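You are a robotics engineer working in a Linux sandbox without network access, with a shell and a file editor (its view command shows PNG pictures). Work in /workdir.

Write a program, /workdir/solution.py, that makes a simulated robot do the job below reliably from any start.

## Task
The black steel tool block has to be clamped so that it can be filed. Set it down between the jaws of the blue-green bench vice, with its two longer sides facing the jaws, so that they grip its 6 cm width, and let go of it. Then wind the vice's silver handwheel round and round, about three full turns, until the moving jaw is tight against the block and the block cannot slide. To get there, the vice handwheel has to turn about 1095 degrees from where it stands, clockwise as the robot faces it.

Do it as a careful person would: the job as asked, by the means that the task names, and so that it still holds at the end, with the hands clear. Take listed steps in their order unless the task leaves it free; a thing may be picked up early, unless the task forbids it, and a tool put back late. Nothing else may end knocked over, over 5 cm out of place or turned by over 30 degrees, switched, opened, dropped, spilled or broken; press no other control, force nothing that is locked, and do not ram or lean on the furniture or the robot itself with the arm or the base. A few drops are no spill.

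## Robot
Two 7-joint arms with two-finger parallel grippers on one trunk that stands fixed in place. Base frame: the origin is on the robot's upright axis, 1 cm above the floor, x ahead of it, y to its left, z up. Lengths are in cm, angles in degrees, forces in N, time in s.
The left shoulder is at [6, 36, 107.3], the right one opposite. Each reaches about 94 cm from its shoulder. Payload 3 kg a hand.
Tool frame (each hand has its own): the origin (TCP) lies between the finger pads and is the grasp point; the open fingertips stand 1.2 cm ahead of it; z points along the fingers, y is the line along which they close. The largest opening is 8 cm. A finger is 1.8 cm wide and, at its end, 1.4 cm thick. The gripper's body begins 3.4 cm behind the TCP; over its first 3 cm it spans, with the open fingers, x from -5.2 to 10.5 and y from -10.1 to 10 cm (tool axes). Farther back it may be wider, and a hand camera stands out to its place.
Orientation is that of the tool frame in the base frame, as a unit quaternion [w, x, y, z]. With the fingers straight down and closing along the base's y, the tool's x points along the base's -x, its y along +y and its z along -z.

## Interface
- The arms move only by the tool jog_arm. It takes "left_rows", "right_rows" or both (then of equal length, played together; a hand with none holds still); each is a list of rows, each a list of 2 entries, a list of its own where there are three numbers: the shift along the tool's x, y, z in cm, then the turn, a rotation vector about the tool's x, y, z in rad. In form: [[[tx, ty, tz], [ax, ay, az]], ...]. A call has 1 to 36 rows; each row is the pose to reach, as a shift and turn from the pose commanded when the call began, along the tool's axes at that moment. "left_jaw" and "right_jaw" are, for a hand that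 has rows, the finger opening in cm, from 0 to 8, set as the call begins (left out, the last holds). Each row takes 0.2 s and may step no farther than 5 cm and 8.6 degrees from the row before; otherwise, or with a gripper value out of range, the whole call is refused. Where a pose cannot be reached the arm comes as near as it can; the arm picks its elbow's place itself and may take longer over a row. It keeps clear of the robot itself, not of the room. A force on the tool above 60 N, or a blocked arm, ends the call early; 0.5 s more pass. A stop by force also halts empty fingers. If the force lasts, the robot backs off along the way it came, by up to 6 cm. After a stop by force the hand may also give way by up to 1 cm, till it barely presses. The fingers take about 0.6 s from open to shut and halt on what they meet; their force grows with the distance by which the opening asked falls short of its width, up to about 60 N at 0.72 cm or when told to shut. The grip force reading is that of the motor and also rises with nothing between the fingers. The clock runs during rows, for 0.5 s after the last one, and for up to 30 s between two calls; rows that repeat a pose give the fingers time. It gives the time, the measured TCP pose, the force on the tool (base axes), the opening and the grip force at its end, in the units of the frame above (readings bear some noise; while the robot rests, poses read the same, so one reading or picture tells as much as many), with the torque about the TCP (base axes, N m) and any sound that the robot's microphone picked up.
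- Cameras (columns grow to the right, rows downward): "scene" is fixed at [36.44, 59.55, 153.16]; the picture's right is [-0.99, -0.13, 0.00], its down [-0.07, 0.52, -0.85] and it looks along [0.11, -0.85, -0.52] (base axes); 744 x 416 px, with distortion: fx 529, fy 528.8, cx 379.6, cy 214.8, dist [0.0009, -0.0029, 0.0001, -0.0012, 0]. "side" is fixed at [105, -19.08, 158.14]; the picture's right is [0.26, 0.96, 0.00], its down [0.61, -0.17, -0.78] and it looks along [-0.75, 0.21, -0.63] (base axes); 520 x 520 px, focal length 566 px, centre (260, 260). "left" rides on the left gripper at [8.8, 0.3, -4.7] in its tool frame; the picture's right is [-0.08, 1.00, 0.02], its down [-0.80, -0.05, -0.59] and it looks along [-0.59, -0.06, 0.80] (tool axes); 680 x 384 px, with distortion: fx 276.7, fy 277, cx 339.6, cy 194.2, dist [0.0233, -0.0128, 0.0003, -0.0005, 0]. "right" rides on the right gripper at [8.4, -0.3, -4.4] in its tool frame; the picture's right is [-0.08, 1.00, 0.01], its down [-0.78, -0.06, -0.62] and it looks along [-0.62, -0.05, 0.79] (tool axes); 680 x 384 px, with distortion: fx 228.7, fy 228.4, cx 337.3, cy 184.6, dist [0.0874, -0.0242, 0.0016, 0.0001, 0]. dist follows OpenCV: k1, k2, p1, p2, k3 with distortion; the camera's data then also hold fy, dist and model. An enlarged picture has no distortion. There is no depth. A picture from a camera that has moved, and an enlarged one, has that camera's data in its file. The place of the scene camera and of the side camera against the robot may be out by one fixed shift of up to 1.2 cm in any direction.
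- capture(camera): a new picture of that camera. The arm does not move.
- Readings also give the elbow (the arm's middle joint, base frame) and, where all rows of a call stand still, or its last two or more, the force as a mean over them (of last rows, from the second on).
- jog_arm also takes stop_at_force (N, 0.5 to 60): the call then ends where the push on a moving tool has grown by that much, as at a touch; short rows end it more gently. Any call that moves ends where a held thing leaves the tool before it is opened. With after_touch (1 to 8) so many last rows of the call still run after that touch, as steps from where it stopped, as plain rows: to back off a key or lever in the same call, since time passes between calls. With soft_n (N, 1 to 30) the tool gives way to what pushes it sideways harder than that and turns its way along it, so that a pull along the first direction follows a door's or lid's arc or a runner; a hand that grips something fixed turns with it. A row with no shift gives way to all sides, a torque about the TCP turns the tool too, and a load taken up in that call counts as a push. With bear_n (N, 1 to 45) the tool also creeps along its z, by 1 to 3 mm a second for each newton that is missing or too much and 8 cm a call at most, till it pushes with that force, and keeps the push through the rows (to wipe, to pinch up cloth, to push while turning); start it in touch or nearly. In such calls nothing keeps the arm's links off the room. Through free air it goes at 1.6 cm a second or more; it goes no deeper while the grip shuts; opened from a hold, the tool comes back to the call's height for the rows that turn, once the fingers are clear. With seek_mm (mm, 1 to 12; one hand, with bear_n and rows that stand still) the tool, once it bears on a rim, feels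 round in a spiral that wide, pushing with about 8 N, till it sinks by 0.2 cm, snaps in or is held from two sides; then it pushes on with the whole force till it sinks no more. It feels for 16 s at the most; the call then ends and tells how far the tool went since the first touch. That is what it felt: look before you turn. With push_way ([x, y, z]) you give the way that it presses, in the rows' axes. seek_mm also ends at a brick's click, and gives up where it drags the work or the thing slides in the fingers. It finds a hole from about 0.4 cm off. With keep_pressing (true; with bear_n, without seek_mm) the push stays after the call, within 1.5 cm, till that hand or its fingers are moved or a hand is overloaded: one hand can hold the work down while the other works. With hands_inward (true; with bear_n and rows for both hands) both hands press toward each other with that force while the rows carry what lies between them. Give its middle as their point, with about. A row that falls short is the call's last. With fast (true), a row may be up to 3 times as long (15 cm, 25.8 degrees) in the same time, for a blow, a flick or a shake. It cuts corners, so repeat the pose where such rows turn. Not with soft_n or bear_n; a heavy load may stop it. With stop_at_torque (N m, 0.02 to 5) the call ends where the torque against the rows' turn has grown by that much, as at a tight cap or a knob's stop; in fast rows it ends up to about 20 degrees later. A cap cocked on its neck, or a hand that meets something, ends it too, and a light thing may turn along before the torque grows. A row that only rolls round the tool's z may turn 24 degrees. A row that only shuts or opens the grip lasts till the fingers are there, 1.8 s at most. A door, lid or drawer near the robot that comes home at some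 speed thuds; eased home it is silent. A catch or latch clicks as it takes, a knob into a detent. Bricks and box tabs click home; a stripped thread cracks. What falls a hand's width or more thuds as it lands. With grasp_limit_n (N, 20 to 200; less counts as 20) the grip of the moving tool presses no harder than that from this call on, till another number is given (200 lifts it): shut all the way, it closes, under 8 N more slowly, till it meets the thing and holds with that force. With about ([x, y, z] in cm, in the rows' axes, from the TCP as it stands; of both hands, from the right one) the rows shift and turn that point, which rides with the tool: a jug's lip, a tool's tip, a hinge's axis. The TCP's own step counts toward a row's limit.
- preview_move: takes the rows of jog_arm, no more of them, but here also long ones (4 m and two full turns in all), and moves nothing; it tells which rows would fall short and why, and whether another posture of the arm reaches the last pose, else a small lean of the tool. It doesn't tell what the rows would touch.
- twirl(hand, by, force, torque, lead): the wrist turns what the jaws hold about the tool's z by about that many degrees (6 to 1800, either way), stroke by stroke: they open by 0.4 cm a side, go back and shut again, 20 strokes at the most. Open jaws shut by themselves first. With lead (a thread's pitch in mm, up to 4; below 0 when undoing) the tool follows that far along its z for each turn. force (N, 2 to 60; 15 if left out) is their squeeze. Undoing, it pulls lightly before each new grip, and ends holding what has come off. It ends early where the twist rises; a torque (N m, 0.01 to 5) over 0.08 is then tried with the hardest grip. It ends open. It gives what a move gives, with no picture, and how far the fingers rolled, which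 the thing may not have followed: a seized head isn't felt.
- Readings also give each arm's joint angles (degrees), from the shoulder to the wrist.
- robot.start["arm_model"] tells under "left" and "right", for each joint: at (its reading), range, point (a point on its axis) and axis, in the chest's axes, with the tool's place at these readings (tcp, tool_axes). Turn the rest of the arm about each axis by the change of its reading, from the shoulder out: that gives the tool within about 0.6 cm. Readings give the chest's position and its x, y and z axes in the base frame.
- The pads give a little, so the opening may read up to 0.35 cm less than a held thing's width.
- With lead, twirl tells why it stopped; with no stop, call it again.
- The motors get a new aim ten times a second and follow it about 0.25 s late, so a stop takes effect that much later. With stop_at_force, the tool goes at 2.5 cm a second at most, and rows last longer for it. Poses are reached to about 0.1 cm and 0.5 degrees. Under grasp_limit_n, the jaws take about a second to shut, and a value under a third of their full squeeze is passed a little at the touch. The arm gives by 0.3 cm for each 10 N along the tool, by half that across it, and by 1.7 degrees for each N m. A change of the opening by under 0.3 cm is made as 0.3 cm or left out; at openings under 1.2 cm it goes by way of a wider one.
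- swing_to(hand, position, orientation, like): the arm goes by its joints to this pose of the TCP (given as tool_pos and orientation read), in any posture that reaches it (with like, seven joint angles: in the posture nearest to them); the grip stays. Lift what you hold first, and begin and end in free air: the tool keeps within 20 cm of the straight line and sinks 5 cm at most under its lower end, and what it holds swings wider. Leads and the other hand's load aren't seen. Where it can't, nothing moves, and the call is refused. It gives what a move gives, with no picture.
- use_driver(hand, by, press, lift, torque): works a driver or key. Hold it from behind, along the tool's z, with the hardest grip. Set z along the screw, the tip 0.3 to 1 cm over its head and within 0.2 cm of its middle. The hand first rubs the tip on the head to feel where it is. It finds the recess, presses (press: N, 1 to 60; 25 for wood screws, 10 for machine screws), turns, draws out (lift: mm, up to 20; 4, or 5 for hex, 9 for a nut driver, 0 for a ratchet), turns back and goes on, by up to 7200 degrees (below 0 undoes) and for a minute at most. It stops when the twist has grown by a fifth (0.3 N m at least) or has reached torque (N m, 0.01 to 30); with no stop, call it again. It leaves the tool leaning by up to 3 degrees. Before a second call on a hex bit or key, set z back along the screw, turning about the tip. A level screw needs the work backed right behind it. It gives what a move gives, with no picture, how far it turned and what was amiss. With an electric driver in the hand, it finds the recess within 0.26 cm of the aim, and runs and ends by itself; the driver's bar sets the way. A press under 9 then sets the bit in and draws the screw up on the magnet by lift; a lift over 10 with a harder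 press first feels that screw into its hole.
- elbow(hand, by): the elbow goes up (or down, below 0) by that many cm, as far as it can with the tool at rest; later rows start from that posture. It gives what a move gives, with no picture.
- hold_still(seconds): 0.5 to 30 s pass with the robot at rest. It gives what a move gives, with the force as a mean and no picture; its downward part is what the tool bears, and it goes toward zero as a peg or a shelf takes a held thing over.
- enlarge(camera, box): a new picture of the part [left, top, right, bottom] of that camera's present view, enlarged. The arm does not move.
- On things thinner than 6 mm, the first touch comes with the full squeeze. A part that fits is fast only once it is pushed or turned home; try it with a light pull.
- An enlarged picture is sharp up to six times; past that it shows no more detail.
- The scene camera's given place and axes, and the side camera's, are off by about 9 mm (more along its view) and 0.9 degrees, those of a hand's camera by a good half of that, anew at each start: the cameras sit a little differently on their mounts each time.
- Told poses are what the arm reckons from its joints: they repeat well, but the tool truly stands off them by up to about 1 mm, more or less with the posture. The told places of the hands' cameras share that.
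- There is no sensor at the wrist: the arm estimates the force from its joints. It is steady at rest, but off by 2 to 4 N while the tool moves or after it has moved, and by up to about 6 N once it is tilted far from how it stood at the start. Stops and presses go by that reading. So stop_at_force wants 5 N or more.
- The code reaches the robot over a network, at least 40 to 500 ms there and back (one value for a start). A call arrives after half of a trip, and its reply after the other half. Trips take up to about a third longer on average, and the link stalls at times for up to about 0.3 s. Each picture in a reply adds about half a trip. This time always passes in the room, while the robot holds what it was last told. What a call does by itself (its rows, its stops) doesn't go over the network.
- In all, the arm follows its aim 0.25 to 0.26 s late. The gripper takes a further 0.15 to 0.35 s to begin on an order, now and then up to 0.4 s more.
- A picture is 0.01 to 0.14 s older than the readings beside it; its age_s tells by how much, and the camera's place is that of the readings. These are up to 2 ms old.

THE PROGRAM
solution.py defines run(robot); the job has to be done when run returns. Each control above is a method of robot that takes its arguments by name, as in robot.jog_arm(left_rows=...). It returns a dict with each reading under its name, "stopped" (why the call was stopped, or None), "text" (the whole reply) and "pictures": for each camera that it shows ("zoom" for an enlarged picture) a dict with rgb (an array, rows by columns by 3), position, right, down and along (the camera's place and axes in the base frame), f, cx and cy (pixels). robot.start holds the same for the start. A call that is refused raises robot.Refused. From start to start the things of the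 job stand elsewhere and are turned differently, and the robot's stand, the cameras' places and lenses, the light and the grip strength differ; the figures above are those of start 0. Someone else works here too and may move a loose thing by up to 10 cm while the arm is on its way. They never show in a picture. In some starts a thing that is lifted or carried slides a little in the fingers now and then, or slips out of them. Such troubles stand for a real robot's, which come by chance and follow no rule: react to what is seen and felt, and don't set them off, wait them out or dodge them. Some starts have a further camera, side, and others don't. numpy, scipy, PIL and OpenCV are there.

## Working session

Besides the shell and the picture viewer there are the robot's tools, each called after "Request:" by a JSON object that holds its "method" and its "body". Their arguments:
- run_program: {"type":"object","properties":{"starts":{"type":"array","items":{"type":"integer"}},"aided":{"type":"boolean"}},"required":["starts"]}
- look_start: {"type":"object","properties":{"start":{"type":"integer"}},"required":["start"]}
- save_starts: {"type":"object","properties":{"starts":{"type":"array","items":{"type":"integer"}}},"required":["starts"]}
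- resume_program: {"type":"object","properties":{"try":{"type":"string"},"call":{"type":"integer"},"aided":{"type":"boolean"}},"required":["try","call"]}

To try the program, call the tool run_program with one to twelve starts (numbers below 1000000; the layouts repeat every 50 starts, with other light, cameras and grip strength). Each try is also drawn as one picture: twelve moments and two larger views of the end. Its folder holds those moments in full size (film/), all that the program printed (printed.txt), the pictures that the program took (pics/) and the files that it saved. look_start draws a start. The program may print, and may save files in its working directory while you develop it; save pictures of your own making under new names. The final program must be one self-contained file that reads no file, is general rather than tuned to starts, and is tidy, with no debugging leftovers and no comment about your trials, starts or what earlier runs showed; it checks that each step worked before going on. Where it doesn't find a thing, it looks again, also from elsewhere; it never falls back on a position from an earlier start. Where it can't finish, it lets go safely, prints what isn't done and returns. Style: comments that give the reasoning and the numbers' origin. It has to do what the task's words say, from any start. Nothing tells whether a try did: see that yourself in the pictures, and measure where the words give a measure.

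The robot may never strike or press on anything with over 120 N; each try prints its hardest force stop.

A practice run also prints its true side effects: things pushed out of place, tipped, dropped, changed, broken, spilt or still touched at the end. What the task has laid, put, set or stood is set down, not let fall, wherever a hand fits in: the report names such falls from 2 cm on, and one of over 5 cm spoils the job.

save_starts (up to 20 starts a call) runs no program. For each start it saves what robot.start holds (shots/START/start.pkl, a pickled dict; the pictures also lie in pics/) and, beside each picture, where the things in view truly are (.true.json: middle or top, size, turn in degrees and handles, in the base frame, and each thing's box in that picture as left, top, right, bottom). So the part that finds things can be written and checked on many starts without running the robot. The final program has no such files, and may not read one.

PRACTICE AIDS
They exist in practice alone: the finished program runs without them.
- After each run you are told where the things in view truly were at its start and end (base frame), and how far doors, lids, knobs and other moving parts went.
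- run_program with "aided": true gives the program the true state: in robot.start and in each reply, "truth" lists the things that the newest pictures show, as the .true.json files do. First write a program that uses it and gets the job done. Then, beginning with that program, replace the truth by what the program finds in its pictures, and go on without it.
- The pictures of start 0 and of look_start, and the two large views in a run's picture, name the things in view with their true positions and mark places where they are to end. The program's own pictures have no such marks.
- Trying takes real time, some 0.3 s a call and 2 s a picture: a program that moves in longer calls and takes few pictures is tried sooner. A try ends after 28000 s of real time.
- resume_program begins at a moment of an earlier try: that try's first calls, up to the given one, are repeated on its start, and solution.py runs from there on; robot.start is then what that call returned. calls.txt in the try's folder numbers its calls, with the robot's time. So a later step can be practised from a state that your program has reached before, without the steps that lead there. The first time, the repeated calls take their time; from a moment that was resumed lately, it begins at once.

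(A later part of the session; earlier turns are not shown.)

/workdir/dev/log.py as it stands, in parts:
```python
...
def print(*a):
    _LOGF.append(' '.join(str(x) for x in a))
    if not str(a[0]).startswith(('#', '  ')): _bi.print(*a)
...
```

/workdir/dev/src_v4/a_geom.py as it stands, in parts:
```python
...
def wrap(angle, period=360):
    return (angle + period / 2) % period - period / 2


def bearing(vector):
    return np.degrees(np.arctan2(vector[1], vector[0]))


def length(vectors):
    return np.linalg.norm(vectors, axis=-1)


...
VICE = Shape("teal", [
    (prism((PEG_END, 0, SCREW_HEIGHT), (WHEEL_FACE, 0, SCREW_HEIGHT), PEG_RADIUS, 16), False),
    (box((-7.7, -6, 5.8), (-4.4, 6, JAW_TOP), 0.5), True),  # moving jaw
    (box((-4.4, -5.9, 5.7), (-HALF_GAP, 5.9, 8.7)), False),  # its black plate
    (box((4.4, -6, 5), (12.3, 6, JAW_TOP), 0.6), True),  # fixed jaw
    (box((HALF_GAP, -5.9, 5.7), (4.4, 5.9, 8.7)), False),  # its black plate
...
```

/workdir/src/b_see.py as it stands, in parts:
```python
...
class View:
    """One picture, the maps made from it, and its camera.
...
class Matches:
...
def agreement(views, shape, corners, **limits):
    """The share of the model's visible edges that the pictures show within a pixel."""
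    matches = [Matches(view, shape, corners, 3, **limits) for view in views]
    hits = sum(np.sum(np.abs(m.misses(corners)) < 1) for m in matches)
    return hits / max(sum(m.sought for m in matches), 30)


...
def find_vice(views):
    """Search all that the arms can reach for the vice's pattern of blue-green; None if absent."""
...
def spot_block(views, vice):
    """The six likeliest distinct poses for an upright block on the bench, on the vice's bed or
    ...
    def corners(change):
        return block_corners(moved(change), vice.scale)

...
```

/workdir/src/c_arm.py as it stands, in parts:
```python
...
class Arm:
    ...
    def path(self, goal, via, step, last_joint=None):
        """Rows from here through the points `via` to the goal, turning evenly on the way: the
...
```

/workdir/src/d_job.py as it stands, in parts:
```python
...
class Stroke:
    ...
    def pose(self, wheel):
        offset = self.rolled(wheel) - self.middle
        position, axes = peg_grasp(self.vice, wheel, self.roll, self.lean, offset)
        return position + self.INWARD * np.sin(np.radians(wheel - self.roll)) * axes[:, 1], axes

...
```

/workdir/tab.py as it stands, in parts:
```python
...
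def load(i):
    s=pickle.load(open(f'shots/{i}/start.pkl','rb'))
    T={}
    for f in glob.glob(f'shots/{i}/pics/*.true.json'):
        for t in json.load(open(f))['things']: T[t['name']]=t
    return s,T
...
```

```bash
cd /workdir && ls shots | sort -n | paste -sd' '; cat dev/t_see.py; cat tab.py | head -20; df -h /workdir | tail -1
```

```text
0 1 2 3 4 5 6 7 8 9 10 11 12 13 14 15 16 17 18 19 20 21 22 23 24 25 26 27 28 29 30 31 32 33 34 35 36 37 38 39
import sys,time;sys.path.insert(0,'.')
from tab import load
exec(open('src/a_geom.py').read()+open('src/b_see.py').read())
cams=sys.argv[1].split(',')
for i in (map(int,sys.argv[2:]) if sys.argv[2:] else range(40)):
    s,T=load(i);j=T['vice jaws'];b=T['tool block']
    sc=np.linalg.norm((np.array(j['top'])-T['vice handwheel']['handles'][0])[:2])/18.35
    tv=np.r_[j['top'][:2],b['foot_top_z'][0],j['yaw']+90,sc]
    t=time.time();views=[View(c,p,np.zeros(6),s) for c,p in s['pictures'].items() if c in cams]
    v=find_vice(views)
    if v is None: print(i,'NONE');continue
    t1=time.time();pose,sco=spot_block(views,v)
    print(i,(v.values-tv).round(2),[round(float(agreement([w],VICE,v.corners())),2) for w in views],'B',(pose[0]-b['centre'])[:2].round(1),round(wrap(bearing(pose[1][:,0])-b['yaw'],180)),round(sco,2),[round(float(block_likeness(w,pose[0][None],pose[1][None],v.scale)[0]),1) for w in views],round(t1-t),round(time.time()-t1))
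import pickle,json,glob,numpy as np
def load(i):
    s=pickle.load(open(f'shots/{i}/start.pkl','rb'))
    T={}
    for f in glob.glob(f'shots/{i}/pics/*.true.json'):
        for t in json.load(open(f))['things']: T[t['name']]=t
    return s,T
if __name__=='__main__':
  for i in range(40):
    s,T=load(i)
    b=T['tool block'];j=T['vice jaws'];h=T['vice handwheel'];m=T.get('vice jaw',{})
    hd=np.array(h['handles'][0])-h['pivot'];ax=np.array(h['axis'])
    a=np.radians(j['yaw']+90);u=np.array([np.cos(a),np.sin(a),0]);v=np.array([-u[1],u[0],0])
    sc=j['size'][0]/10
    d=np.array(b['centre'])-j['top']
    dr=T.get('blast cabinet door')
    dd=np.array(dr['pivot'])-j['top'] if dr else np.zeros(3)
    print(i,'B',b['centre'],b['size'],int((b['yaw']-j['yaw']+90)%180-90),b['tilt'],'rel',round(d@u/sc,1),round(d@v/sc,1),'J',j['top'],j['size'],j['yaw']+90,'H',h['pivot'],round(hd@v,1),round(hd[2],1),m.get('now'),'door',round(dd@u/sc,1),round(dd@v/sc,1),len(s['pictures']))
  for i in range(40):
    s,T=load(i)
/dev/vda        252G  5.5G   76G   7% /
```

Request:
{"method": "save_starts", "body": {"starts": [500,501,502,503,504,505,506,507,508,509,510,511,512,513,514,515,516,517,518,519]}}

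```text
shots/500: start.pkl, pics/000_scene.true.json, pics/000_right.true.json, pics/000_left.true.json, pics/000_side.true.json
shots/501: start.pkl, pics/000_scene.true.json, pics/000_right.true.json, pics/000_left.true.json, pics/000_side.true.json
shots/502: start.pkl, pics/000_scene.true.json, pics/000_right.true.json, pics/000_left.true.json, pics/000_side.true.json
shots/503: start.pkl, pics/000_scene.true.json, pics/000_right.true.json, pics/000_left.true.json, pics/000_side.true.json
shots/504: start.pkl, pics/000_scene.true.json, pics/000_right.true.json, pics/000_left.true.json, pics/000_side.true.json
shots/505: start.pkl, pics/000_scene.true.json, pics/000_right.true.json, pics/000_left.true.json, pics/000_side.true.json
shots/506: start.pkl, pics/000_scene.true.json, pics/000_right.true.json, pics/000_left.true.json, pics/000_side.true.json
shots/507: start.pkl, pics/000_scene.true.json, pics/000_right.true.json, pics/000_left.true.json, pics/000_side.true.json
shots/508: start.pkl, pics/000_scene.true.json, pics/000_right.true.json, pics/000_left.true.json, pics/000_side.true.json
shots/509: start.pkl, pics/000_scene.true.json, pics/000_right.true.json, pics/000_left.true.json, pics/000_side.true.json
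shots/510: start.pkl, pics/000_scene.true.json, pics/000_right.true.json, pics/000_left.true.json, pics/000_side.true.json
shots/511: start.pkl, pics/000_scene.true.json, pics/000_right.true.json, pics/000_left.true.json, pics/000_side.true.json
shots/512: start.pkl, pics/000_scene.true.json, pics/000_right.true.json, pics/000_left.true.json, pics/000_side.true.json
shots/513: start.pkl, pics/000_scene.true.json, pics/000_right.true.json, pics/000_left.true.json, pics/000_side.true.json
shots/514: start.pkl, pics/000_scene.true.json, pics/000_right.true.json, pics/000_left.true.json, pics/000_side.true.json
shots/515: start.pkl, pics/000_scene.true.json, pics/000_right.true.json, pics/000_left.true.json, pics/000_side.true.json
shots/516: start.pkl, pics/000_scene.true.json, pics/000_right.true.json, pics/000_left.true.json, pics/000_side.true.json
shots/517: start.pkl, pics/000_scene.true.json, pics/000_right.true.json, pics/000_left.true.json, pics/000_side.true.json
shots/518: start.pkl, pics/000_scene.true.json, pics/000_right.true.json, pics/000_left.true.json, pics/000_side.true.json
shots/519: start.pkl, pics/000_scene.true.json, pics/000_right.true.json, pics/000_left.true.json, pics/000_side.true.json
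```

Request:
{"method": "save_starts", "body": {"starts": [520,521,522,523,524,525,526,527,528,529,530,531,532,533,534,535,536,537,538,539]}}

```text
shots/520: start.pkl, pics/000_scene.true.json, pics/000_right.true.json, pics/000_left.true.json, pics/000_side.true.json
shots/521: start.pkl, pics/000_scene.true.json, pics/000_right.true.json, pics/000_left.true.json, pics/000_side.true.json
shots/522: start.pkl, pics/000_scene.true.json, pics/000_right.true.json, pics/000_left.true.json, pics/000_side.true.json
shots/523: start.pkl, pics/000_scene.true.json, pics/000_right.true.json, pics/000_left.true.json, pics/000_side.true.json
shots/524: start.pkl, pics/000_scene.true.json, pics/000_right.true.json, pics/000_left.true.json, pics/000_side.true.json
shots/525: start.pkl, pics/000_scene.true.json, pics/000_right.true.json, pics/000_left.true.json, pics/000_side.true.json
shots/526: start.pkl, pics/000_scene.true.json, pics/000_right.true.json, pics/000_left.true.json, pics/000_side.true.json
shots/527: start.pkl, pics/000_scene.true.json, pics/000_right.true.json, pics/000_left.true.json, pics/000_side.true.json
shots/528: start.pkl, pics/000_scene.true.json, pics/000_right.true.json, pics/000_left.true.json, pics/000_side.true.json
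shots/529: start.pkl, pics/000_scene.true.json, pics/000_right.true.json, pics/000_left.true.json, pics/000_side.true.json
shots/530: start.pkl, pics/000_scene.true.json, pics/000_right.true.json, pics/000_left.true.json, pics/000_side.true.json
shots/531: start.pkl, pics/000_scene.true.json, pics/000_right.true.json, pics/000_left.true.json, pics/000_side.true.json
shots/532: start.pkl, pics/000_scene.true.json, pics/000_right.true.json, pics/000_left.true.json, pics/000_side.true.json
shots/533: start.pkl, pics/000_scene.true.json, pics/000_right.true.json, pics/000_left.true.json, pics/000_side.true.json
shots/534: start.pkl, pics/000_scene.true.json, pics/000_right.true.json, pics/000_left.true.json, pics/000_side.true.json
shots/535: start.pkl, pics/000_scene.true.json, pics/000_right.true.json, pics/000_left.true.json, pics/000_side.true.json
shots/536: start.pkl, pics/000_scene.true.json, pics/000_right.true.json, pics/000_left.true.json, pics/000_side.true.json
shots/537: start.pkl, pics/000_scene.true.json, pics/000_right.true.json, pics/000_left.true.json, pics/000_side.true.json
shots/538: start.pkl, pics/000_scene.true.json, pics/000_right.true.json, pics/000_left.true.json, pics/000_side.true.json
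shots/539: start.pkl, pics/000_scene.true.json, pics/000_right.true.json, pics/000_left.true.json, pics/000_side.true.json
```

Request:
{"method": "save_starts", "body": {"starts": [552,557,602,607,652,657,702,707,752,757,802,807,852,857,902,907,952,957,1002,1007]}}

```text
shots/552: start.pkl, pics/000_scene.true.json, pics/000_right.true.json, pics/000_left.true.json, pics/000_side.true.json
shots/557: start.pkl, pics/000_scene.true.json, pics/000_right.true.json, pics/000_left.true.json, pics/000_side.true.json
shots/602: start.pkl, pics/000_scene.true.json, pics/000_right.true.json, pics/000_left.true.json, pics/000_side.true.json
shots/607: start.pkl, pics/000_scene.true.json, pics/000_right.true.json, pics/000_left.true.json, pics/000_side.true.json
shots/652: start.pkl, pics/000_scene.true.json, pics/000_right.true.json, pics/000_left.true.json, pics/000_side.true.json
shots/657: start.pkl, pics/000_scene.true.json, pics/000_right.true.json, pics/000_left.true.json, pics/000_side.true.json
shots/702: start.pkl, pics/000_scene.true.json, pics/000_right.true.json, pics/000_left.true.json, pics/000_side.true.json
shots/707: start.pkl, pics/000_scene.true.json, pics/000_right.true.json, pics/000_left.true.json, pics/000_side.true.json
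shots/752: start.pkl, pics/000_scene.true.json, pics/000_right.true.json, pics/000_left.true.json, pics/000_side.true.json
shots/757: start.pkl, pics/000_scene.true.json, pics/000_right.true.json, pics/000_left.true.json, pics/000_side.true.json
shots/802: start.pkl, pics/000_scene.true.json, pics/000_right.true.json, pics/000_left.true.json, pics/000_side.true.json
shots/807: start.pkl, pics/000_scene.true.json, pics/000_right.true.json, pics/000_left.true.json, pics/000_side.true.json
shots/852: start.pkl, pics/000_scene.true.json, pics/000_right.true.json, pics/000_left.true.json, pics/000_side.true.json
shots/857: start.pkl, pics/000_scene.true.json, pics/000_right.true.json, pics/000_left.true.json, pics/000_side.true.json
shots/902: start.pkl, pics/000_scene.true.json, pics/000_right.true.json, pics/000_left.true.json, pics/000_side.true.json
shots/907: start.pkl, pics/000_scene.true.json, pics/000_right.true.json, pics/000_left.true.json, pics/000_side.true.json
shots/952: start.pkl, pics/000_scene.true.json, pics/000_right.true.json, pics/000_left.true.json, pics/000_side.true.json
shots/957: start.pkl, pics/000_scene.true.json, pics/000_right.true.json, pics/000_left.true.json, pics/000_side.true.json
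shots/1002: start.pkl, pics/000_scene.true.json, pics/000_right.true.json, pics/000_left.true.json, pics/000_side.true.json
shots/1007: start.pkl, pics/000_scene.true.json, pics/000_right.true.json, pics/000_left.true.json, pics/000_side.true.json
```

```bash
cd /workdir && cat > dev/t_see2.py <<'E'
import sys,time;sys.path.insert(0,'.')
from tab import load
exec(open('src/a_geom.py').read()+open('src/b_see.py').read())
cams=sys.argv[1].split(',')
for i in map(int,sys.argv[2:]):
    s,T=load(i); T={**load(i%50)[1],**T}; j=T['vice jaws'];b=T['tool block']
    tv=np.r_[j['top'][:2],b['foot_top_z'][0],j['yaw']+90]
    views=[View(c,p,np.zeros(6),s) for c,p in s['pictures'].items() if c in cams]
    v=find_vice(views)
    if v is None: print(i,len(views),'NONE',flush=True);continue
    sp=spot_block(views,v); pose,sco=sp[0]
    e=v.values[:4]-tv; eb=length((pose[0]-b['centre'])[:2]); ey=wrap(bearing(pose[1][:,0])-b['yaw'],180)
    flag=('VICE ' if length(e[:3])>1.8 or abs(e[3])>2 else '')+('WRONG ' if eb>2 or abs(ey)>10 else '')+('LOW' if sco<1.2 else '')
    print(i,len(views),e.round(1),[round(float(agreement([w],VICE,v.corners())),2) for w in views],'B',round(eb,1),round(ey),round(float(sco),2),flag or 'ok',flush=True)
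E
export OMP_NUM_THREADS=1; L="$(seq 500 539) 552 557 602 607 652 657 702 707 752 757 802 807 852 857 902 907 952 957 1002 1007"; python3 dev/t_see2.py scene,side,left,right $L > /tmp/a4.txt & python3 dev/t_see2.py scene,left,right $L > /tmp/a3.txt; wait; grep -c ok /tmp/a4.txt /tmp/a3.txt; grep -v ok /tmp/a4.txt; echo; grep -v ok /tmp/a3.txt; awk '{print $2}' /tmp/a4.txt | sort | uniq -c
```

```text
/tmp/a4.txt:59
/tmp/a3.txt:51
907 4 [-1.2  0.2  1.6 -0.5] [0.84, 0.81, 0.0, 0.78] B 1.2 -2 1.43 VICE 

500 3 [-0.2 -0.5  0.3 -0.2] [0.87, 0.7, 0.78] B 0.3 0 1.2 LOW
517 3 [-0.2 -0.2  0.3 -0.2] [0.82, 0.82, 0.79] B 0.2 1 1.14 LOW
557 3 [-0.4  0.9  1.6 -0.1] [0.87, 0.76, 0.94] B 0.6 -2 1.57 VICE 
652 3 [-0.4 -0.4  0.7  0.3] [0.85, 0.8, 0.79] B 0.5 -2 1.17 LOW
707 3 [-0.5  0.3  2.1 -0.4] [0.82, 0.83, 0.0] B 0.8 2 1.15 VICE LOW
857 3 [-0.2  0.3  0.5 -0.2] [0.77, 0.81, 0.0] B 0.3 2 1.02 LOW
902 3 [-0.7 -0.5  1.1  0.2] [0.82, 0.84, 0.79] B 0.9 2 1.09 LOW
907 3 [-0.8  0.6  2.7 -1. ] [0.84, 0.76, 0.0] B 0.9 -2 1.2 VICE LOW
952 3 [0.3 0.2 0.  0.7] [0.8, 0.82, 0.77] B 0.6 -2 1.15 LOW
     60 4
```

```bash
cd /workdir && cat mk.sh && wc -l src/* && cat src/a_geom.py src/b_see.py
```

```text
#!/bin/bash
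cd /workdir; cat src/a_geom.py src/b_see.py src/c_arm.py src/d_job.py > solution.py
[ "$1" = final ] || cat dev/log.py >> solution.py
python3 -m py_compile solution.py
  240 src/a_geom.py
  329 src/b_see.py
  270 src/c_arm.py
  533 src/d_job.py
 1372 total
"""Set the black tool block between the jaws of the bench vice and wind the vice tight.

The vice and the block are found by fitting small solid models to the pictures. The same fit
finds how each camera sits on its mount, which is what makes it good to a millimetre or two.
The robot may stand askew, so arms and hand directions are chosen with a model of the arms.
Lengths are in cm, angles in degrees, forces in N. A pose is (position, rotation matrix).
"""
import itertools
from contextlib import suppress

import cv2
import numpy as np
from scipy import ndimage
from scipy.spatial import ConvexHull
from scipy.spatial.transform import Rotation

UP = np.array([0.0, 0.0, 1.0])
DOWN = np.diag([-1.0, 1.0, -1.0])  # fingers down, closing along y, camera toward the robot


class Setback(Exception):
    """A step did not work; the message says what was seen or felt."""


# ------------------------------------------------------------------ geometry

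def turn(vector):
    """Rotation matrix (or a stack of them) for a rotation vector in degrees."""
    return Rotation.from_rotvec(np.radians(vector)).as_matrix()


def turn_vector(matrix):
    return np.degrees(Rotation.from_matrix(matrix).as_rotvec())


def rot_x(angle):
    return turn([angle, 0, 0])


def rot_y(angle):
    return turn([0, angle, 0])


def rot_z(angle):
    return turn([0, 0, angle])


def wrap(angle, period=360):
    return (angle + period / 2) % period - period / 2


def bearing(vector):
    return np.degrees(np.arctan2(vector[1], vector[0]))


def length(vectors):
    return np.linalg.norm(vectors, axis=-1)


def grid(*axes):
    """Every combination of the given coordinates, one per row."""
    return np.stack(np.meshgrid(*axes, indexing="ij"), -1).reshape(-1, len(axes)).astype(float)


def box_distance(points, low, high):
    """Signed distance from points to an axis-parallel box."""
    beyond = np.maximum(np.subtract(low, points), np.subtract(points, high))
    return length(np.maximum(beyond, 0)) + np.minimum(beyond.max(-1), 0)


def box(low, high, chamfer=0.0):
    """Corners of a box with chamfered edges."""
    middle, half = np.add(low, high) / 2, np.subtract(high, low) / 2
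    signs = grid((-1, 1), (-1, 1), (-1, 1))
    corners = [middle + signs * (half - chamfer * (1 - axis)) for axis in np.eye(3)]
    return np.vstack(corners if chamfer else corners[:1])


def prism(start, end, radius, sides):
    """Corners of a prism whose axis runs along x or z, with one corner toward y."""
    axis = np.subtract(end, start) / length(np.subtract(end, start))
    ring = turn(np.outer(np.arange(sides) * 360 / sides, axis)) @ [0, radius, 0]
    return np.vstack([ring + start, ring + end])


class Shape:
    """A union of convex solids, each given as (corners, marked).

    A marked solid has the look that sets the thing off from its surroundings: a high value in
    the map of a View that `cue` names. Only the wiring of faces and edges is kept here; the
    methods take the corners where they stand now.
    """

    def __init__(self, cue, solids):
        self.cue = cue
        self.corners = np.vstack([points for points, _ in solids])
        self.solid = np.repeat(np.arange(len(solids)), [len(points) for points, _ in solids])
        self.marked = np.array([int(marked) for _, marked in solids] + [0])  # last: no solid
        faces, edges, self.first_faces = [], [], []
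        for index, (points, _) in enumerate(solids):
            offset = np.searchsorted(self.solid, index)
            hull = ConvexHull(points)
            planes = hull.equations
            # The hull comes as triangles; those in one plane make one face.
            leader = np.argmax(np.abs(planes[:, None] - planes).max(-1) < 1e-6, 1)
            leaders, face = np.unique(leader, return_inverse=True)
            face = face + len(faces)
            self.first_faces.append(len(faces))
            for k in leaders:
                a, b, c = points[hull.simplices[k]]
                outward = np.cross(b - a, c - a) @ planes[k, :3] > 0
                faces.append(hull.simplices[k][::1 if outward else -1] + offset)
            for k, corner in itertools.product(range(len(face)), range(3)):
                other = face[hull.neighbors[k, corner]]
                if face[k] < other:
                    edges.append([*np.delete(hull.simplices[k], corner) + offset, face[k], other])
        self.faces, self.edges = np.array(faces), np.array(edges)

    def planes(self, corners):
        a, b, c = corners[self.faces].transpose(1, 0, 2)
        normals = np.cross(b - a, c - a)
        normals /= length(normals)[:, None]
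        return normals, np.sum(normals * a, 1)

    def cast(self, corners, eye, points):
        """For rays from the eye through the points: how far along each first meets a solid
        (1 is at the point), and which solid that is (-1 for none)."""
        normals, offsets = self.planes(corners)
        slope = (points - eye) @ normals.T + 1e-12
        along = (offsets - normals @ eye) / slope
        enter = np.maximum.reduceat(np.where(slope < 0, along, 0), self.first_faces, 1)
        leave = np.minimum.reduceat(np.where(slope > 0, along, np.inf), self.first_faces, 1)
        enter[enter > leave - 1e-4] = np.inf
        return enter.min(1), np.where(np.isfinite(enter.min(1)), enter.argmin(1), -1)

    def edge_samples(self, corners, eye):
        """Points every 4 mm on the outlines and sharp creases that show from the eye, each as
        its edge's two corners and its share of the way between them."""
        normals, offsets = self.planes(corners)
        facing = (normals @ eye > offsets)[self.edges[:, 2:]].sum(1)
        sharp = np.sum(normals[self.edges[:, 2]] * normals[self.edges[:, 3]], 1) < 0.75
        edges = self.edges[(facing == 1) | ((facing == 2) & sharp)]
        counts = np.ceil(length(corners[edges[:, 0]] - corners[edges[:, 1]]) / 0.4).astype(int)
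        share = np.concatenate([(np.arange(n) + 0.5) / n for n in counts])[:, None]
        a, b = np.repeat(edges[:, :2], counts, 0).T
        shown = self.cast(corners, eye, between(corners, a, b, share))[0] > 0.998
        return a[shown], b[shown], share[shown]


def between(corners, a, b, share):
    return corners[a] + share * (corners[b] - corners[a])


# ------------------------------------------------------------------ the things
# Sizes were measured by triangulation in close pictures, for a block 6 cm wide. The whole
# workplace comes up to 8 % larger or smaller, so one scale is fitted along with the vice.

# Vice frame: origin on the bench under the middle of the open gap, x along the screw and away
# from the handwheel, z up.
BED, JAW_TOP, HALF_GAP, SCREW_HEIGHT = 5.6, 8.8, 3.9, 7.3
WHEEL_FACE, PEG_END, PEG_RADIUS, CRANK = -15.55, -20.1, 1.0, 3.6
PITCH = 0.6  # the task's three turns close the gap from 7.8 to 6 cm
VICE = Shape("teal", [
    (prism((PEG_END, 0, SCREW_HEIGHT), (WHEEL_FACE, 0, SCREW_HEIGHT), PEG_RADIUS, 16), False),
    (box((-7.7, -6, 5.8), (-4.4, 6, JAW_TOP), 0.5), True),  # moving jaw
    (box((-4.4, -5.9, 5.7), (-HALF_GAP, 5.9, 8.7)), False),  # its black plate
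    (box((4.4, -6, 5), (12.3, 6, JAW_TOP), 0.6), True),  # fixed jaw
    (box((HALF_GAP, -5.9, 5.7), (4.4, 5.9, 8.7)), False),  # its black plate
    (box((-12.7, -6.5, 0), (12.3, 6.5, 5), 0.6), True),  # base
    (box((-9.6, -4.8, 5), (4.2, 4.8, BED)), False),  # steel bed
    (box((-12.7, -3, 5), (-10.15, 3, 9.5), 0.5), True),  # the screw's bearing
    (prism((WHEEL_FACE, 0, SCREW_HEIGHT), (-14.3, 0, SCREW_HEIGHT), 5, 32), False),  # wheel
    (prism((-14.3, 0, SCREW_HEIGHT), (-12.7, 0, SCREW_HEIGHT), 1.2, 12), False),  # hub
    (prism((-10.15, 0, SCREW_HEIGHT), (-5, 0, SCREW_HEIGHT), 0.75, 12), False),  # screw
    (prism((9.3, 4, JAW_TOP), (9.3, 4, 8.95), 0.6, 12), False),  # two bolt heads
    (prism((9.3, -4, JAW_TOP), (9.3, -4, 8.95), 0.6, 12), False),
])
PEG_CORNERS, SLIDING_CORNERS = VICE.solid == 0, np.isin(VICE.solid, (1, 2))

# What an arm has to stay out of, as boxes in the vice frame; the vice is bolted to the bench.
ROOM = [
    ((-12.7, -6.5, 0), (12.3, 6.5, BED)),  # vice base
    ((-7.7, -6, 0), (12.3, 6, JAW_TOP)),  # jaws
    ((-14.3, -3, 0), (-7.7, 3, 9.5)),  # bearing and screw
    ((PEG_END, -5, 2.3), (-14.3, 5, 12.3)),  # handwheel, with the peg at any angle
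    ((-1.8, -1.8, 0), (2.7, 1.8, 11.6)),  # the block's boss, once it is in the vice
    ((-14, -13, -95), (50, 150, 0)),  # bench
    ((-13, 6.5, 0), (50, 150, 4.2)),  # the layer in which hand tools lie on it
    ((8, 42, 0), (50, 95, 30)),  # wire wheel machine
    ((-12, -100, -95), (60, -21.5, 47)),  # blast cabinet
]

# Block frame: origin in the middle of its foot, x along the longer sides. An eight-sided boss
# stands on the body, with corners on both axes, and two bright pins lie on one diagonal.
HALF_LENGTH, HALF_WIDTH, BODY_TOP, BOSS_TOP, BOSS_RADIUS = 3.5, 3.0, 3.5, 6.0, 1.8
BOSS_FLATS = 2 * BOSS_RADIUS * np.cos(np.pi / 8)
SLACK = 2 * (HALF_GAP - HALF_WIDTH)  # how far the moving jaw goes till it clamps
PINS = np.array([[2.5, 2.0, 3.65], [-2.5, -2.0, 3.65]])
BLOCK = Shape("dark", [
    (box((-HALF_LENGTH, -HALF_WIDTH, 0), (HALF_LENGTH, HALF_WIDTH, BODY_TOP), 0.4), True),
    (np.vstack([prism(BODY_TOP * UP, (BOSS_TOP - 0.15) * UP, BOSS_RADIUS, 8),
                prism(BODY_TOP * UP, BOSS_TOP * UP, BOSS_RADIUS - 0.15, 8)]), True),  # chamfered
    *[(prism(pin - 0.15 * UP, pin, 0.4, 12), False) for pin in PINS],
])


class Vice:
    """The vice as it stands, from the values x, y, z, yaw, scale, wheel (the peg's angle,
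    clockwise from the top) and travel (how far the moving jaw is in)."""

    def __init__(self, values):
        self.values = np.array(values, float)
        self.origin = self.values[:3]
        self.yaw, self.scale, self.wheel, self.travel = self.values[3:]
        self.axes = rot_z(self.yaw)

    def at(self, local):
        return self.origin + self.scale * np.asarray(local, float) @ self.axes.T

    def local(self, points):
        return (points - self.origin) @ self.axes / self.scale

    def wound(self, wheel, travel):
        return Vice([*self.values[:5], wheel, travel])

    def corners(self):
        local = VICE.corners.copy()
        local[PEG_CORNERS] += rot_x(self.wheel) @ (CRANK * UP)
        local[SLIDING_CORNERS, 0] += self.travel
        return self.at(local)

    def room_distance(self, points):
        local = self.local(points)
        return self.scale * np.min([box_distance(local, *limits) for limits in ROOM], 0)


def block_corners(pose, scale):
    return pose[0] + scale * BLOCK.corners @ pose[1].T


# ------------------------------------------------------------------ seeing

HANDS = ("left", "right")
# How far a camera may sit off its told place (cm) and axes (degrees), as the interface states.
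HAND_MOUNT, FIXED_MOUNT = [0.4] * 3 + [0.4] * 3, [0.8] * 3 + [0.7] * 3
# A thing counts as seen if this share of its edges shows. That is well over chance, by which one
# edge in three is found within 1 pixel where 3 are searched.
SEEN = 0.58


def tool_pose(reply, hand):
    w, x, y, z = reply[hand + "_orientation"]
    return np.array(reply[hand + "_tool_pos"], float), Rotation.from_quat([x, y, z, w]).as_matrix()


def pick(image, pixels):
    """Bilinear samples of an image at an array of (column, row); 0 outside it."""
    where = [pixels[..., 1], pixels[..., 0]]
    return ndimage.map_coordinates(image, where, order=1, output=np.float32)


class View:
    """One picture, the maps made from it, and its camera.

    `mount` is the camera's mounting error (shift and turn in its own axes). All views of one
    camera share that array, and fits refine it in place.
    """

    def __init__(self, camera, picture, mount, reply):
        self.camera, self.mount = camera, mount
        self.place = np.array(picture["position"], float)
        self.axes = np.array([picture["right"], picture["down"], picture["along"]], float).T
        self.focal = np.array([picture["f"], picture.get("fy", picture["f"])])
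        self.centre = np.array([picture["cx"], picture["cy"]])
        self.distortion = picture.get("dist", np.zeros(5))
        rgb = cv2.GaussianBlur(np.asarray(picture["rgb"], np.float32), (0, 0), 0.7)
        self.colour = np.sqrt(rgb + 10).transpose(2, 0, 1)  # the root evens out the grain
        self.dark = -np.log(rgb.mean(2) + 12)  # in logs, contrast doesn't depend on the light
        self.teal = self.teal_map(cv2.GaussianBlur(rgb, (0, 0), 1.0))
        self.free = np.zeros(rgb.shape[:2], np.uint8)  # 1 where neither border nor finger is
        self.free[4:-4, 4:-4] = 1
        if camera in HANDS:
            position, axes = tool_pose(reply, camera)
            # A finger's tip and root with 0.6 cm all round, for the mounting error.
            finger = np.vstack([box((-1.5, -0.6, -1.2), (1.5, 2, 1.8)),
                                box((-1.7, -0.3, -5), (1.7, 3.4, -3))])
            finger[:, 1] += reply[camera + "_gripper_width"] / 2
            for side in (1, -1):
                pixels = self.project(position + (finger * [1, side, 1]) @ axes.T)
                cv2.fillConvexPoly(self.free, cv2.convexHull(pixels.astype(np.int32)), 0)

    @staticmethod
    def teal_map(rgb):
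        """0 to 1: green and blue about equal, and both well over red."""
        logs = np.log(rgb + 8)
        tint = logs - logs.mean(2, keepdims=True)
        greyish = (length(tint) < 0.22) & (rgb.mean(2) > 50)
        if greyish.any():  # floor, wall and robot are grey: their tint is the camera's cast
            logs = logs - np.median(tint[greyish], 0)
        red, green, blue = logs.transpose(2, 0, 1)
        strength = (green + blue) / 2 - red
        hue = (blue - green) / np.maximum(strength, 0.05)  # green paint < -0.5, blue paint > 0.7
        return np.clip(strength / 0.2 - 0.3, 0, 1) * np.clip(3 - 5 * np.abs(hue - 0.05), 0, 1)

    @property
    def eye(self):
        return self.place + self.axes @ self.mount[:3]

    def project(self, points):
        seen = (points - self.eye) @ (self.axes @ turn(self.mount[3:]))
        depth = np.maximum(seen[..., 2], 1e-3)
        x, y = seen[..., 0] / depth, seen[..., 1] / depth
        x, y = np.clip(x, -5, 5), np.clip(y, -5, 5)
        r2 = np.minimum(x * x + y * y, 3)  # beyond the picture the lens formula folds back
        k1, k2, p1, p2, k3 = self.distortion
        gain = 1 + r2 * (k1 + r2 * (k2 + r2 * k3))
        bent = [x * gain + 2 * p1 * x * y + p2 * (r2 + 2 * x * x),
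                y * gain + 2 * p2 * x * y + p1 * (r2 + 2 * y * y)]
        return np.stack(bent, -1) * self.focal + self.centre

    def sample(self, image, points):
        """The map's values where the points show, and whether they are in free view."""
        pixels = self.project(points)
        return pick(image, pixels), pick(self.free, pixels) > 0.5


class Matches:
    """For points on a model's edges, the picture's edge within `reach` pixels across each.

    With a long reach only the borders of the marked solids are sought, with their sign, since
    those can't be mixed up. With a short one, any edge of any colour counts. The search can be
    kept to a `part` of the model (a mask of corners), and to what the `vice` doesn't hide.
    """

    def __init__(self, view, shape, corners, reach, part=None, vice=None):
        a, b, share = shape.edge_samples(corners, view.eye)
        points, along = between(corners, a, b, share), corners[b] - corners[a]
        pixels = view.project(points)
        tangent = view.project(points + 0.01 * along) - pixels
        tangent /= length(tangent)[:, None] + 1e-12
        normal = tangent[:, ::-1] * [1, -1]
        steps = np.arange(-reach - 1, reach + 1.01, 0.5)
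        line = pixels[:, None] + steps[:, None] * normal[:, None]
        band = np.array([line + k * tangent[:, None] for k in (-1, 0, 1)])
        usable = pick(view.free, pixels) > 0.5
        if part is not None:
            usable &= part[a]
        if vice is not None:
            usable &= VICE.cast(vice.corners(), view.eye, points)[0] > 0.98
        if reach > 3:
            across = np.cross(along, points - view.eye)  # the 3-D way of `normal`
            across *= 0.1 / length(across)[:, None]
            ahead, behind = (shape.marked[shape.cast(corners, view.eye, points + way)[1]]
                             for way in (across, -across))
            profile = pick(getattr(view, shape.cue), band).mean(0)
            # Times 4 brings the cue's steps to the size of the colour's.
            slope = 4 * (profile[:, 2:] - profile[:, :-2]) * (ahead - behind)[:, None]
            usable &= ahead != behind
        else:
            profile = np.stack([pick(channel, band).mean(0) for channel in view.colour], -1)
            slope = length(profile[:, 2:] - profile[:, :-2])
        before, middle, after, steps = slope[:, :-2], slope[:, 1:-1], slope[:, 2:], steps[2:-2]
        merit = middle * (middle > before) * (middle >= after) * np.exp(-1.5 * (steps / reach) ** 2)
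        best = np.arange(len(merit)), merit.argmax(1)
        bend = np.minimum(before[best] - 2 * middle[best] + after[best], -1e-6)
        offset = steps[best[1]] + 0.25 * (before[best] - after[best]) / bend  # parabola's peak
        found = usable & (merit[best] > 0.12)  # weaker steps are grain
        self.sought = usable.sum()
        self.where = a[found], b[found], share[found]
        self.target = (pixels + offset[:, None] * normal)[found]
        self.normal, self.weight = normal[found], np.minimum(middle[best] / 0.6, 1)[found]
        self.view = view

    def misses(self, corners):
        """How many pixels each model point lies off its edge."""
        pixels = self.view.project(between(corners, *self.where))
        return np.sum((pixels - self.target) * self.normal, 1)


def fit(views, shape, corners_of, guess, spread, reaches, calibrate=False, **limits):
    """Refine the values `guess` (uncertain by `spread`) until corners_of(values) lies on the
    views' edges. With `calibrate`, the cameras' mounting errors are refined too."""
    mounts = {view.camera: view.mount for view in views} if calibrate else {}
    count = len(guess)
    state = np.concatenate([guess, *mounts.values()])
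    prior = np.concatenate([guess, np.zeros(6 * len(mounts))])
    unit = np.concatenate([spread, *[HAND_MOUNT if c in HANDS else FIXED_MOUNT for c in mounts]])

    def adopt(values):
        for mount, error in zip(mounts.values(), values[count:].reshape(-1, 6)):
            mount[:] = error
        return corners_of(values[:count])

    def misses(matches, values):
        corners = adopt(values)
        return np.concatenate([m.misses(corners) for m in matches])

    for reach in reaches:
        matches = [Matches(view, shape, adopt(state), reach, **limits) for view in views]
        miss = misses(matches, state)
        slopes = np.array([misses(matches, state + 1e-3 * d) - miss for d in np.diag(unit)]) / 1e-3
        strength = np.concatenate([m.weight for m in matches])
        step = np.zeros(len(state))
        for _ in range(6):  # least squares, reweighted so that wrong matches lose their say
            weight = strength / (1 + ((miss + step @ slopes) / (0.3 * reach)) ** 2) / reach
            step = -np.linalg.solve(slopes * weight @ slopes.T + np.eye(len(state)),
                                    slopes @ (weight * miss) + (state - prior) / unit)
        state = state + step * unit
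    adopt(state)
    return state[:count]


def agreement(views, shape, corners, **limits):
    """The share of the model's visible edges that the pictures show within a pixel."""
    matches = [Matches(view, shape, corners, 3, **limits) for view in views]
    hits = sum(np.sum(np.abs(m.misses(corners)) < 1) for m in matches)
    return hits / max(sum(m.sought for m in matches), 30)


def fit_vice(views, vice, reaches):
    """Refine the vice's place and size, and with them the cameras."""
    def placed(values):
        return Vice([*values, vice.wheel, vice.travel])

    return placed(fit(views, VICE, lambda values: placed(values).corners(), vice.values[:5],
                      [2, 2, 2, 5, 0.03], reaches, calibrate=True))


def read_wheel_and_jaw(views, vice):
    """Try every angle of the peg and every place of the moving jaw against the pictures. The
    peg takes views from two sides, as one line of sight crosses its circle twice."""
    def best(options, part):
        return max(options, key=lambda v: agreement(views, VICE, v.corners(), part=part))

    vice = best([vice.wound(a, vice.travel) for a in range(-180, 180, 2)], PEG_CORNERS)
    vice = best([vice.wound(vice.wheel, t) for t in np.arange(-1.5, 2.5, 0.08)], SLIDING_CORNERS)
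    return vice.wound(*fit(views, VICE, lambda values: vice.wound(*values).corners(),
                           vice.values[5:], [2, 0.1], (3, 2)))


def find_vice(views):
    """Search all that the arms can reach for the vice's pattern of blue-green; None if absent."""
    low, size = np.array([-10, -110, 62]), (130, 220, 60)
    cells = grid(*map(np.arange, size))
    votes = np.zeros(len(cells))
    for view in views:
        teal, free = view.sample(cv2.GaussianBlur(view.teal, (0, 0), 2), cells + low)
        votes += (teal - 0.3) * free  # a hand may hide it, so "not teal" counts for less
    votes = votes.reshape(size)
    # Teal: the tops of both jaws and of the bearing, and the base's flanks. Not teal: the gap,
    # where bed and plates show, and the air all round.
    pattern = [(grid((6, 8.5, 11), (-4.5, -1.5, 1.5, 4.5), [JAW_TOP]), 1),
               (grid([-6], (-5, -2.5, 0, 2.5, 5), [JAW_TOP]), 1),
               (grid([-11.4], (-2, 0, 2), [9.5]), 0.5),
               (grid((-11, -6, 0, 6, 11), (-6, 6), [4]), 0.5),
               (grid((-1.5, 0, 1.5), (-3, 0, 3), [7.5]), -1),
               (grid((-12, -6, 0, 6, 12), (-11, 11), [6]), -1),
               (grid((-19, 17), (-6, 0, 6), [6]), -1)]
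    seeds = cells[np.argsort(ndimage.uniform_filter(votes, (5, 5, 1)).ravel())[-6000:]]
    guesses = []
    for yaw in range(-90, 91, 6):  # the handwheel faces the robot, more or less
        origins = seeds - rot_z(yaw) @ [8.5, 0, JAW_TOP]  # a seed stands for the fixed jaw's top
        score = 0
        for points, weight in pattern:
            where = (origins[:, None] + points @ rot_z(yaw).T).transpose(2, 0, 1)
            score = score + weight * ndimage.map_coordinates(votes, where, order=0).mean(1)
        guesses.append((score.max(), *(origins[score.argmax()] + low), yaw, 1, 0, 0))
    for _, *values in sorted(guesses, reverse=True)[:3]:
        vice = fit_vice(views, Vice(values), (20, 16, 12, 9, 6, 4, 3, 2))
        if sum(agreement([view], VICE, vice.corners()) > SEEN for view in views) >= 2:
            return vice
        for view in views:
            view.mount[:] = 0
    return None


def pin_places(view, vice, floor):
    """The likeliest places of a block's pin, were the block standing at the height `floor` of
    the vice frame: small spots that are brighter than everything right round them."""
    xs, ys = np.arange(-22, 32, 0.15), np.arange(-14, 52, 0.15)  # the bench within reach
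    points = vice.at(grid(xs, ys, [floor + PINS[0, 2]]))
    dark, free = (a.reshape(len(xs), -1) for a in view.sample(view.dark, points))
    dark = cv2.GaussianBlur(dark, (0, 0), 1)
    ring = np.abs(length(grid(range(-6, 7), range(-6, 7))).reshape(13, 13) - 5) < 0.5  # 0.75 cm
    spot = (cv2.erode(dark, ring.astype(np.uint8)) - dark) * free
    peaks = np.flatnonzero((spot == cv2.dilate(spot, np.ones((9, 9)))) & (spot > 0.1))
    return points[peaks[np.argsort(-spot.ravel()[peaks])[:12]]]


def block_likeness(view, feet, axes, scale):
    """How much the view looks like an upright block at each of the poses: about 1 if so, 0 or
    less if not. Pins must be bright, the body evenly dark, and the outline darker inside."""
    def sample(local):
        return view.sample(view.dark, feet[:, None] + scale * local @ axes.transpose(0, 2, 1))

    eye = np.einsum("nij,ni->nj", axes, view.eye - feet) / scale
    inside = grid(np.linspace(-2.8, 2.8, 5), np.linspace(-2.3, 2.3, 5), (0.6, BODY_TOP))
    body, free = sample(inside[length(inside[:, None] - PINS).min(1) > 1])
    shade = np.quantile(body, 0.15, axis=1)
    sight = eye[:, None] - PINS
    at_boss_top = PINS + sight * (BOSS_TOP - PINS[0, 2]) / sight[..., 2:]
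    behind_boss = np.minimum(length(at_boss_top[..., :2]),
                             length((at_boss_top + PINS)[..., :2] / 2)) < BOSS_RADIUS + 0.2
    pins, shown = sample(PINS)
    pins = np.where(shown & ~behind_boss, np.clip((shade[:, None] - pins) / 0.35 - 1, -1, 1), 0.3)
    outline = 0
    for way, half, side in (((1, 0, 0), HALF_LENGTH, (0, 2.2, 0)),
                            ((0, 1, 0), HALF_WIDTH, (2.7, 0, 0))):
        for out in (np.array(way), -np.array(way)):
            # A side that faces the camera ends at its foot, any other at its top.
            height = np.where(eye @ out > half, 0.3, BODY_TOP - 0.3)[:, None, None]
            edge = half * out + np.outer(np.linspace(-1, 1, 5), side) + height * UP
            step = sample(edge - 0.35 * out)[0] - sample(edge + 0.35 * out)[0]
            outline = outline + np.clip(step / 0.3, -0.5, 1).mean(1) / 4
    black = np.clip((shade - np.median(view.dark)) / 0.5, -2, 1)
    return (0.45 * pins.mean(1) + 0.35 * outline + 0.2 * black) * (free.mean(1) > 0.7)


def spot_block(views, vice):
    """The six likeliest distinct poses for an upright block on the bench, on the vice's bed or
    on its jaws, each with its likeness."""
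    found = []
    for floor in (0, BED, JAW_TOP):
        pins = np.vstack([pin_places(view, vice, floor) for view in views])
        axes = np.tile(turn(np.outer(np.arange(0, 360, 4), UP)), (len(pins), 1, 1))
        feet = np.repeat(pins, 90, 0) - vice.scale * axes @ PINS[0]
        x, y, _ = np.abs(vice.local(feet)).T
        possible = {0: (x > 15) | (y > 9), BED: (x < 2) & (y < 6.5), JAW_TOP: (x < 12) & (y < 6)}
        feet, axes = feet[possible[floor]], axes[possible[floor]]
        if len(feet):
            likeness = [block_likeness(view, feet, axes, vice.scale) for view in views]
            # A view in which the block is hidden has no veto.
            found += zip(zip(feet, axes), length(np.maximum(likeness, 0).T))
    spots = []
    for pose, likeness in sorted(found, key=lambda spot: -spot[1]):
        if len(spots) < 6 and not any(alike(pose, other, 1.0) for other, _ in spots):
            spots.append((pose, likeness))
    return spots


def askew(block, other):
    """By how much one block is turned against the other; half a turn makes no difference."""
    return wrap(bearing(block[1][:, 0]) - bearing(other[1][:, 0]), 180)


def alike(block, other, leeway):
    """Whether two poses of the block are within `leeway` cm, and ten times as many degrees."""
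    return length(block[0] - other[0]) < leeway and abs(askew(block, other)) < 10 * leeway


def fit_block(views, pose, vice, spread):
    """Refine a block's pose, and give it with its agreement. `spread` says how far it may shift,
    and turn about its boss, along the base's axes."""
    boss = vice.scale * (BODY_TOP + BOSS_TOP) / 2 * UP

    def moved(change):
        axes = turn(change[3:]) @ pose[1]
        return pose[0] + change[:3] + (pose[1] - axes) @ boss, axes

    def corners(change):
        return block_corners(moved(change), vice.scale)

    # A wide search mends a poor guess; a narrow one isn't drawn to the jaws' black plates.
    changes = [fit(views, BLOCK, corners, np.zeros(6), spread, reaches, vice=vice)
               for reaches in ((16, 11, 7, 5, 3, 2), (3, 3, 3, 3, 2))]
    shares = [agreement(views, BLOCK, corners(change), vice=vice) for change in changes]
    return moved(changes[np.argmax(shares)]), max(shares)
```

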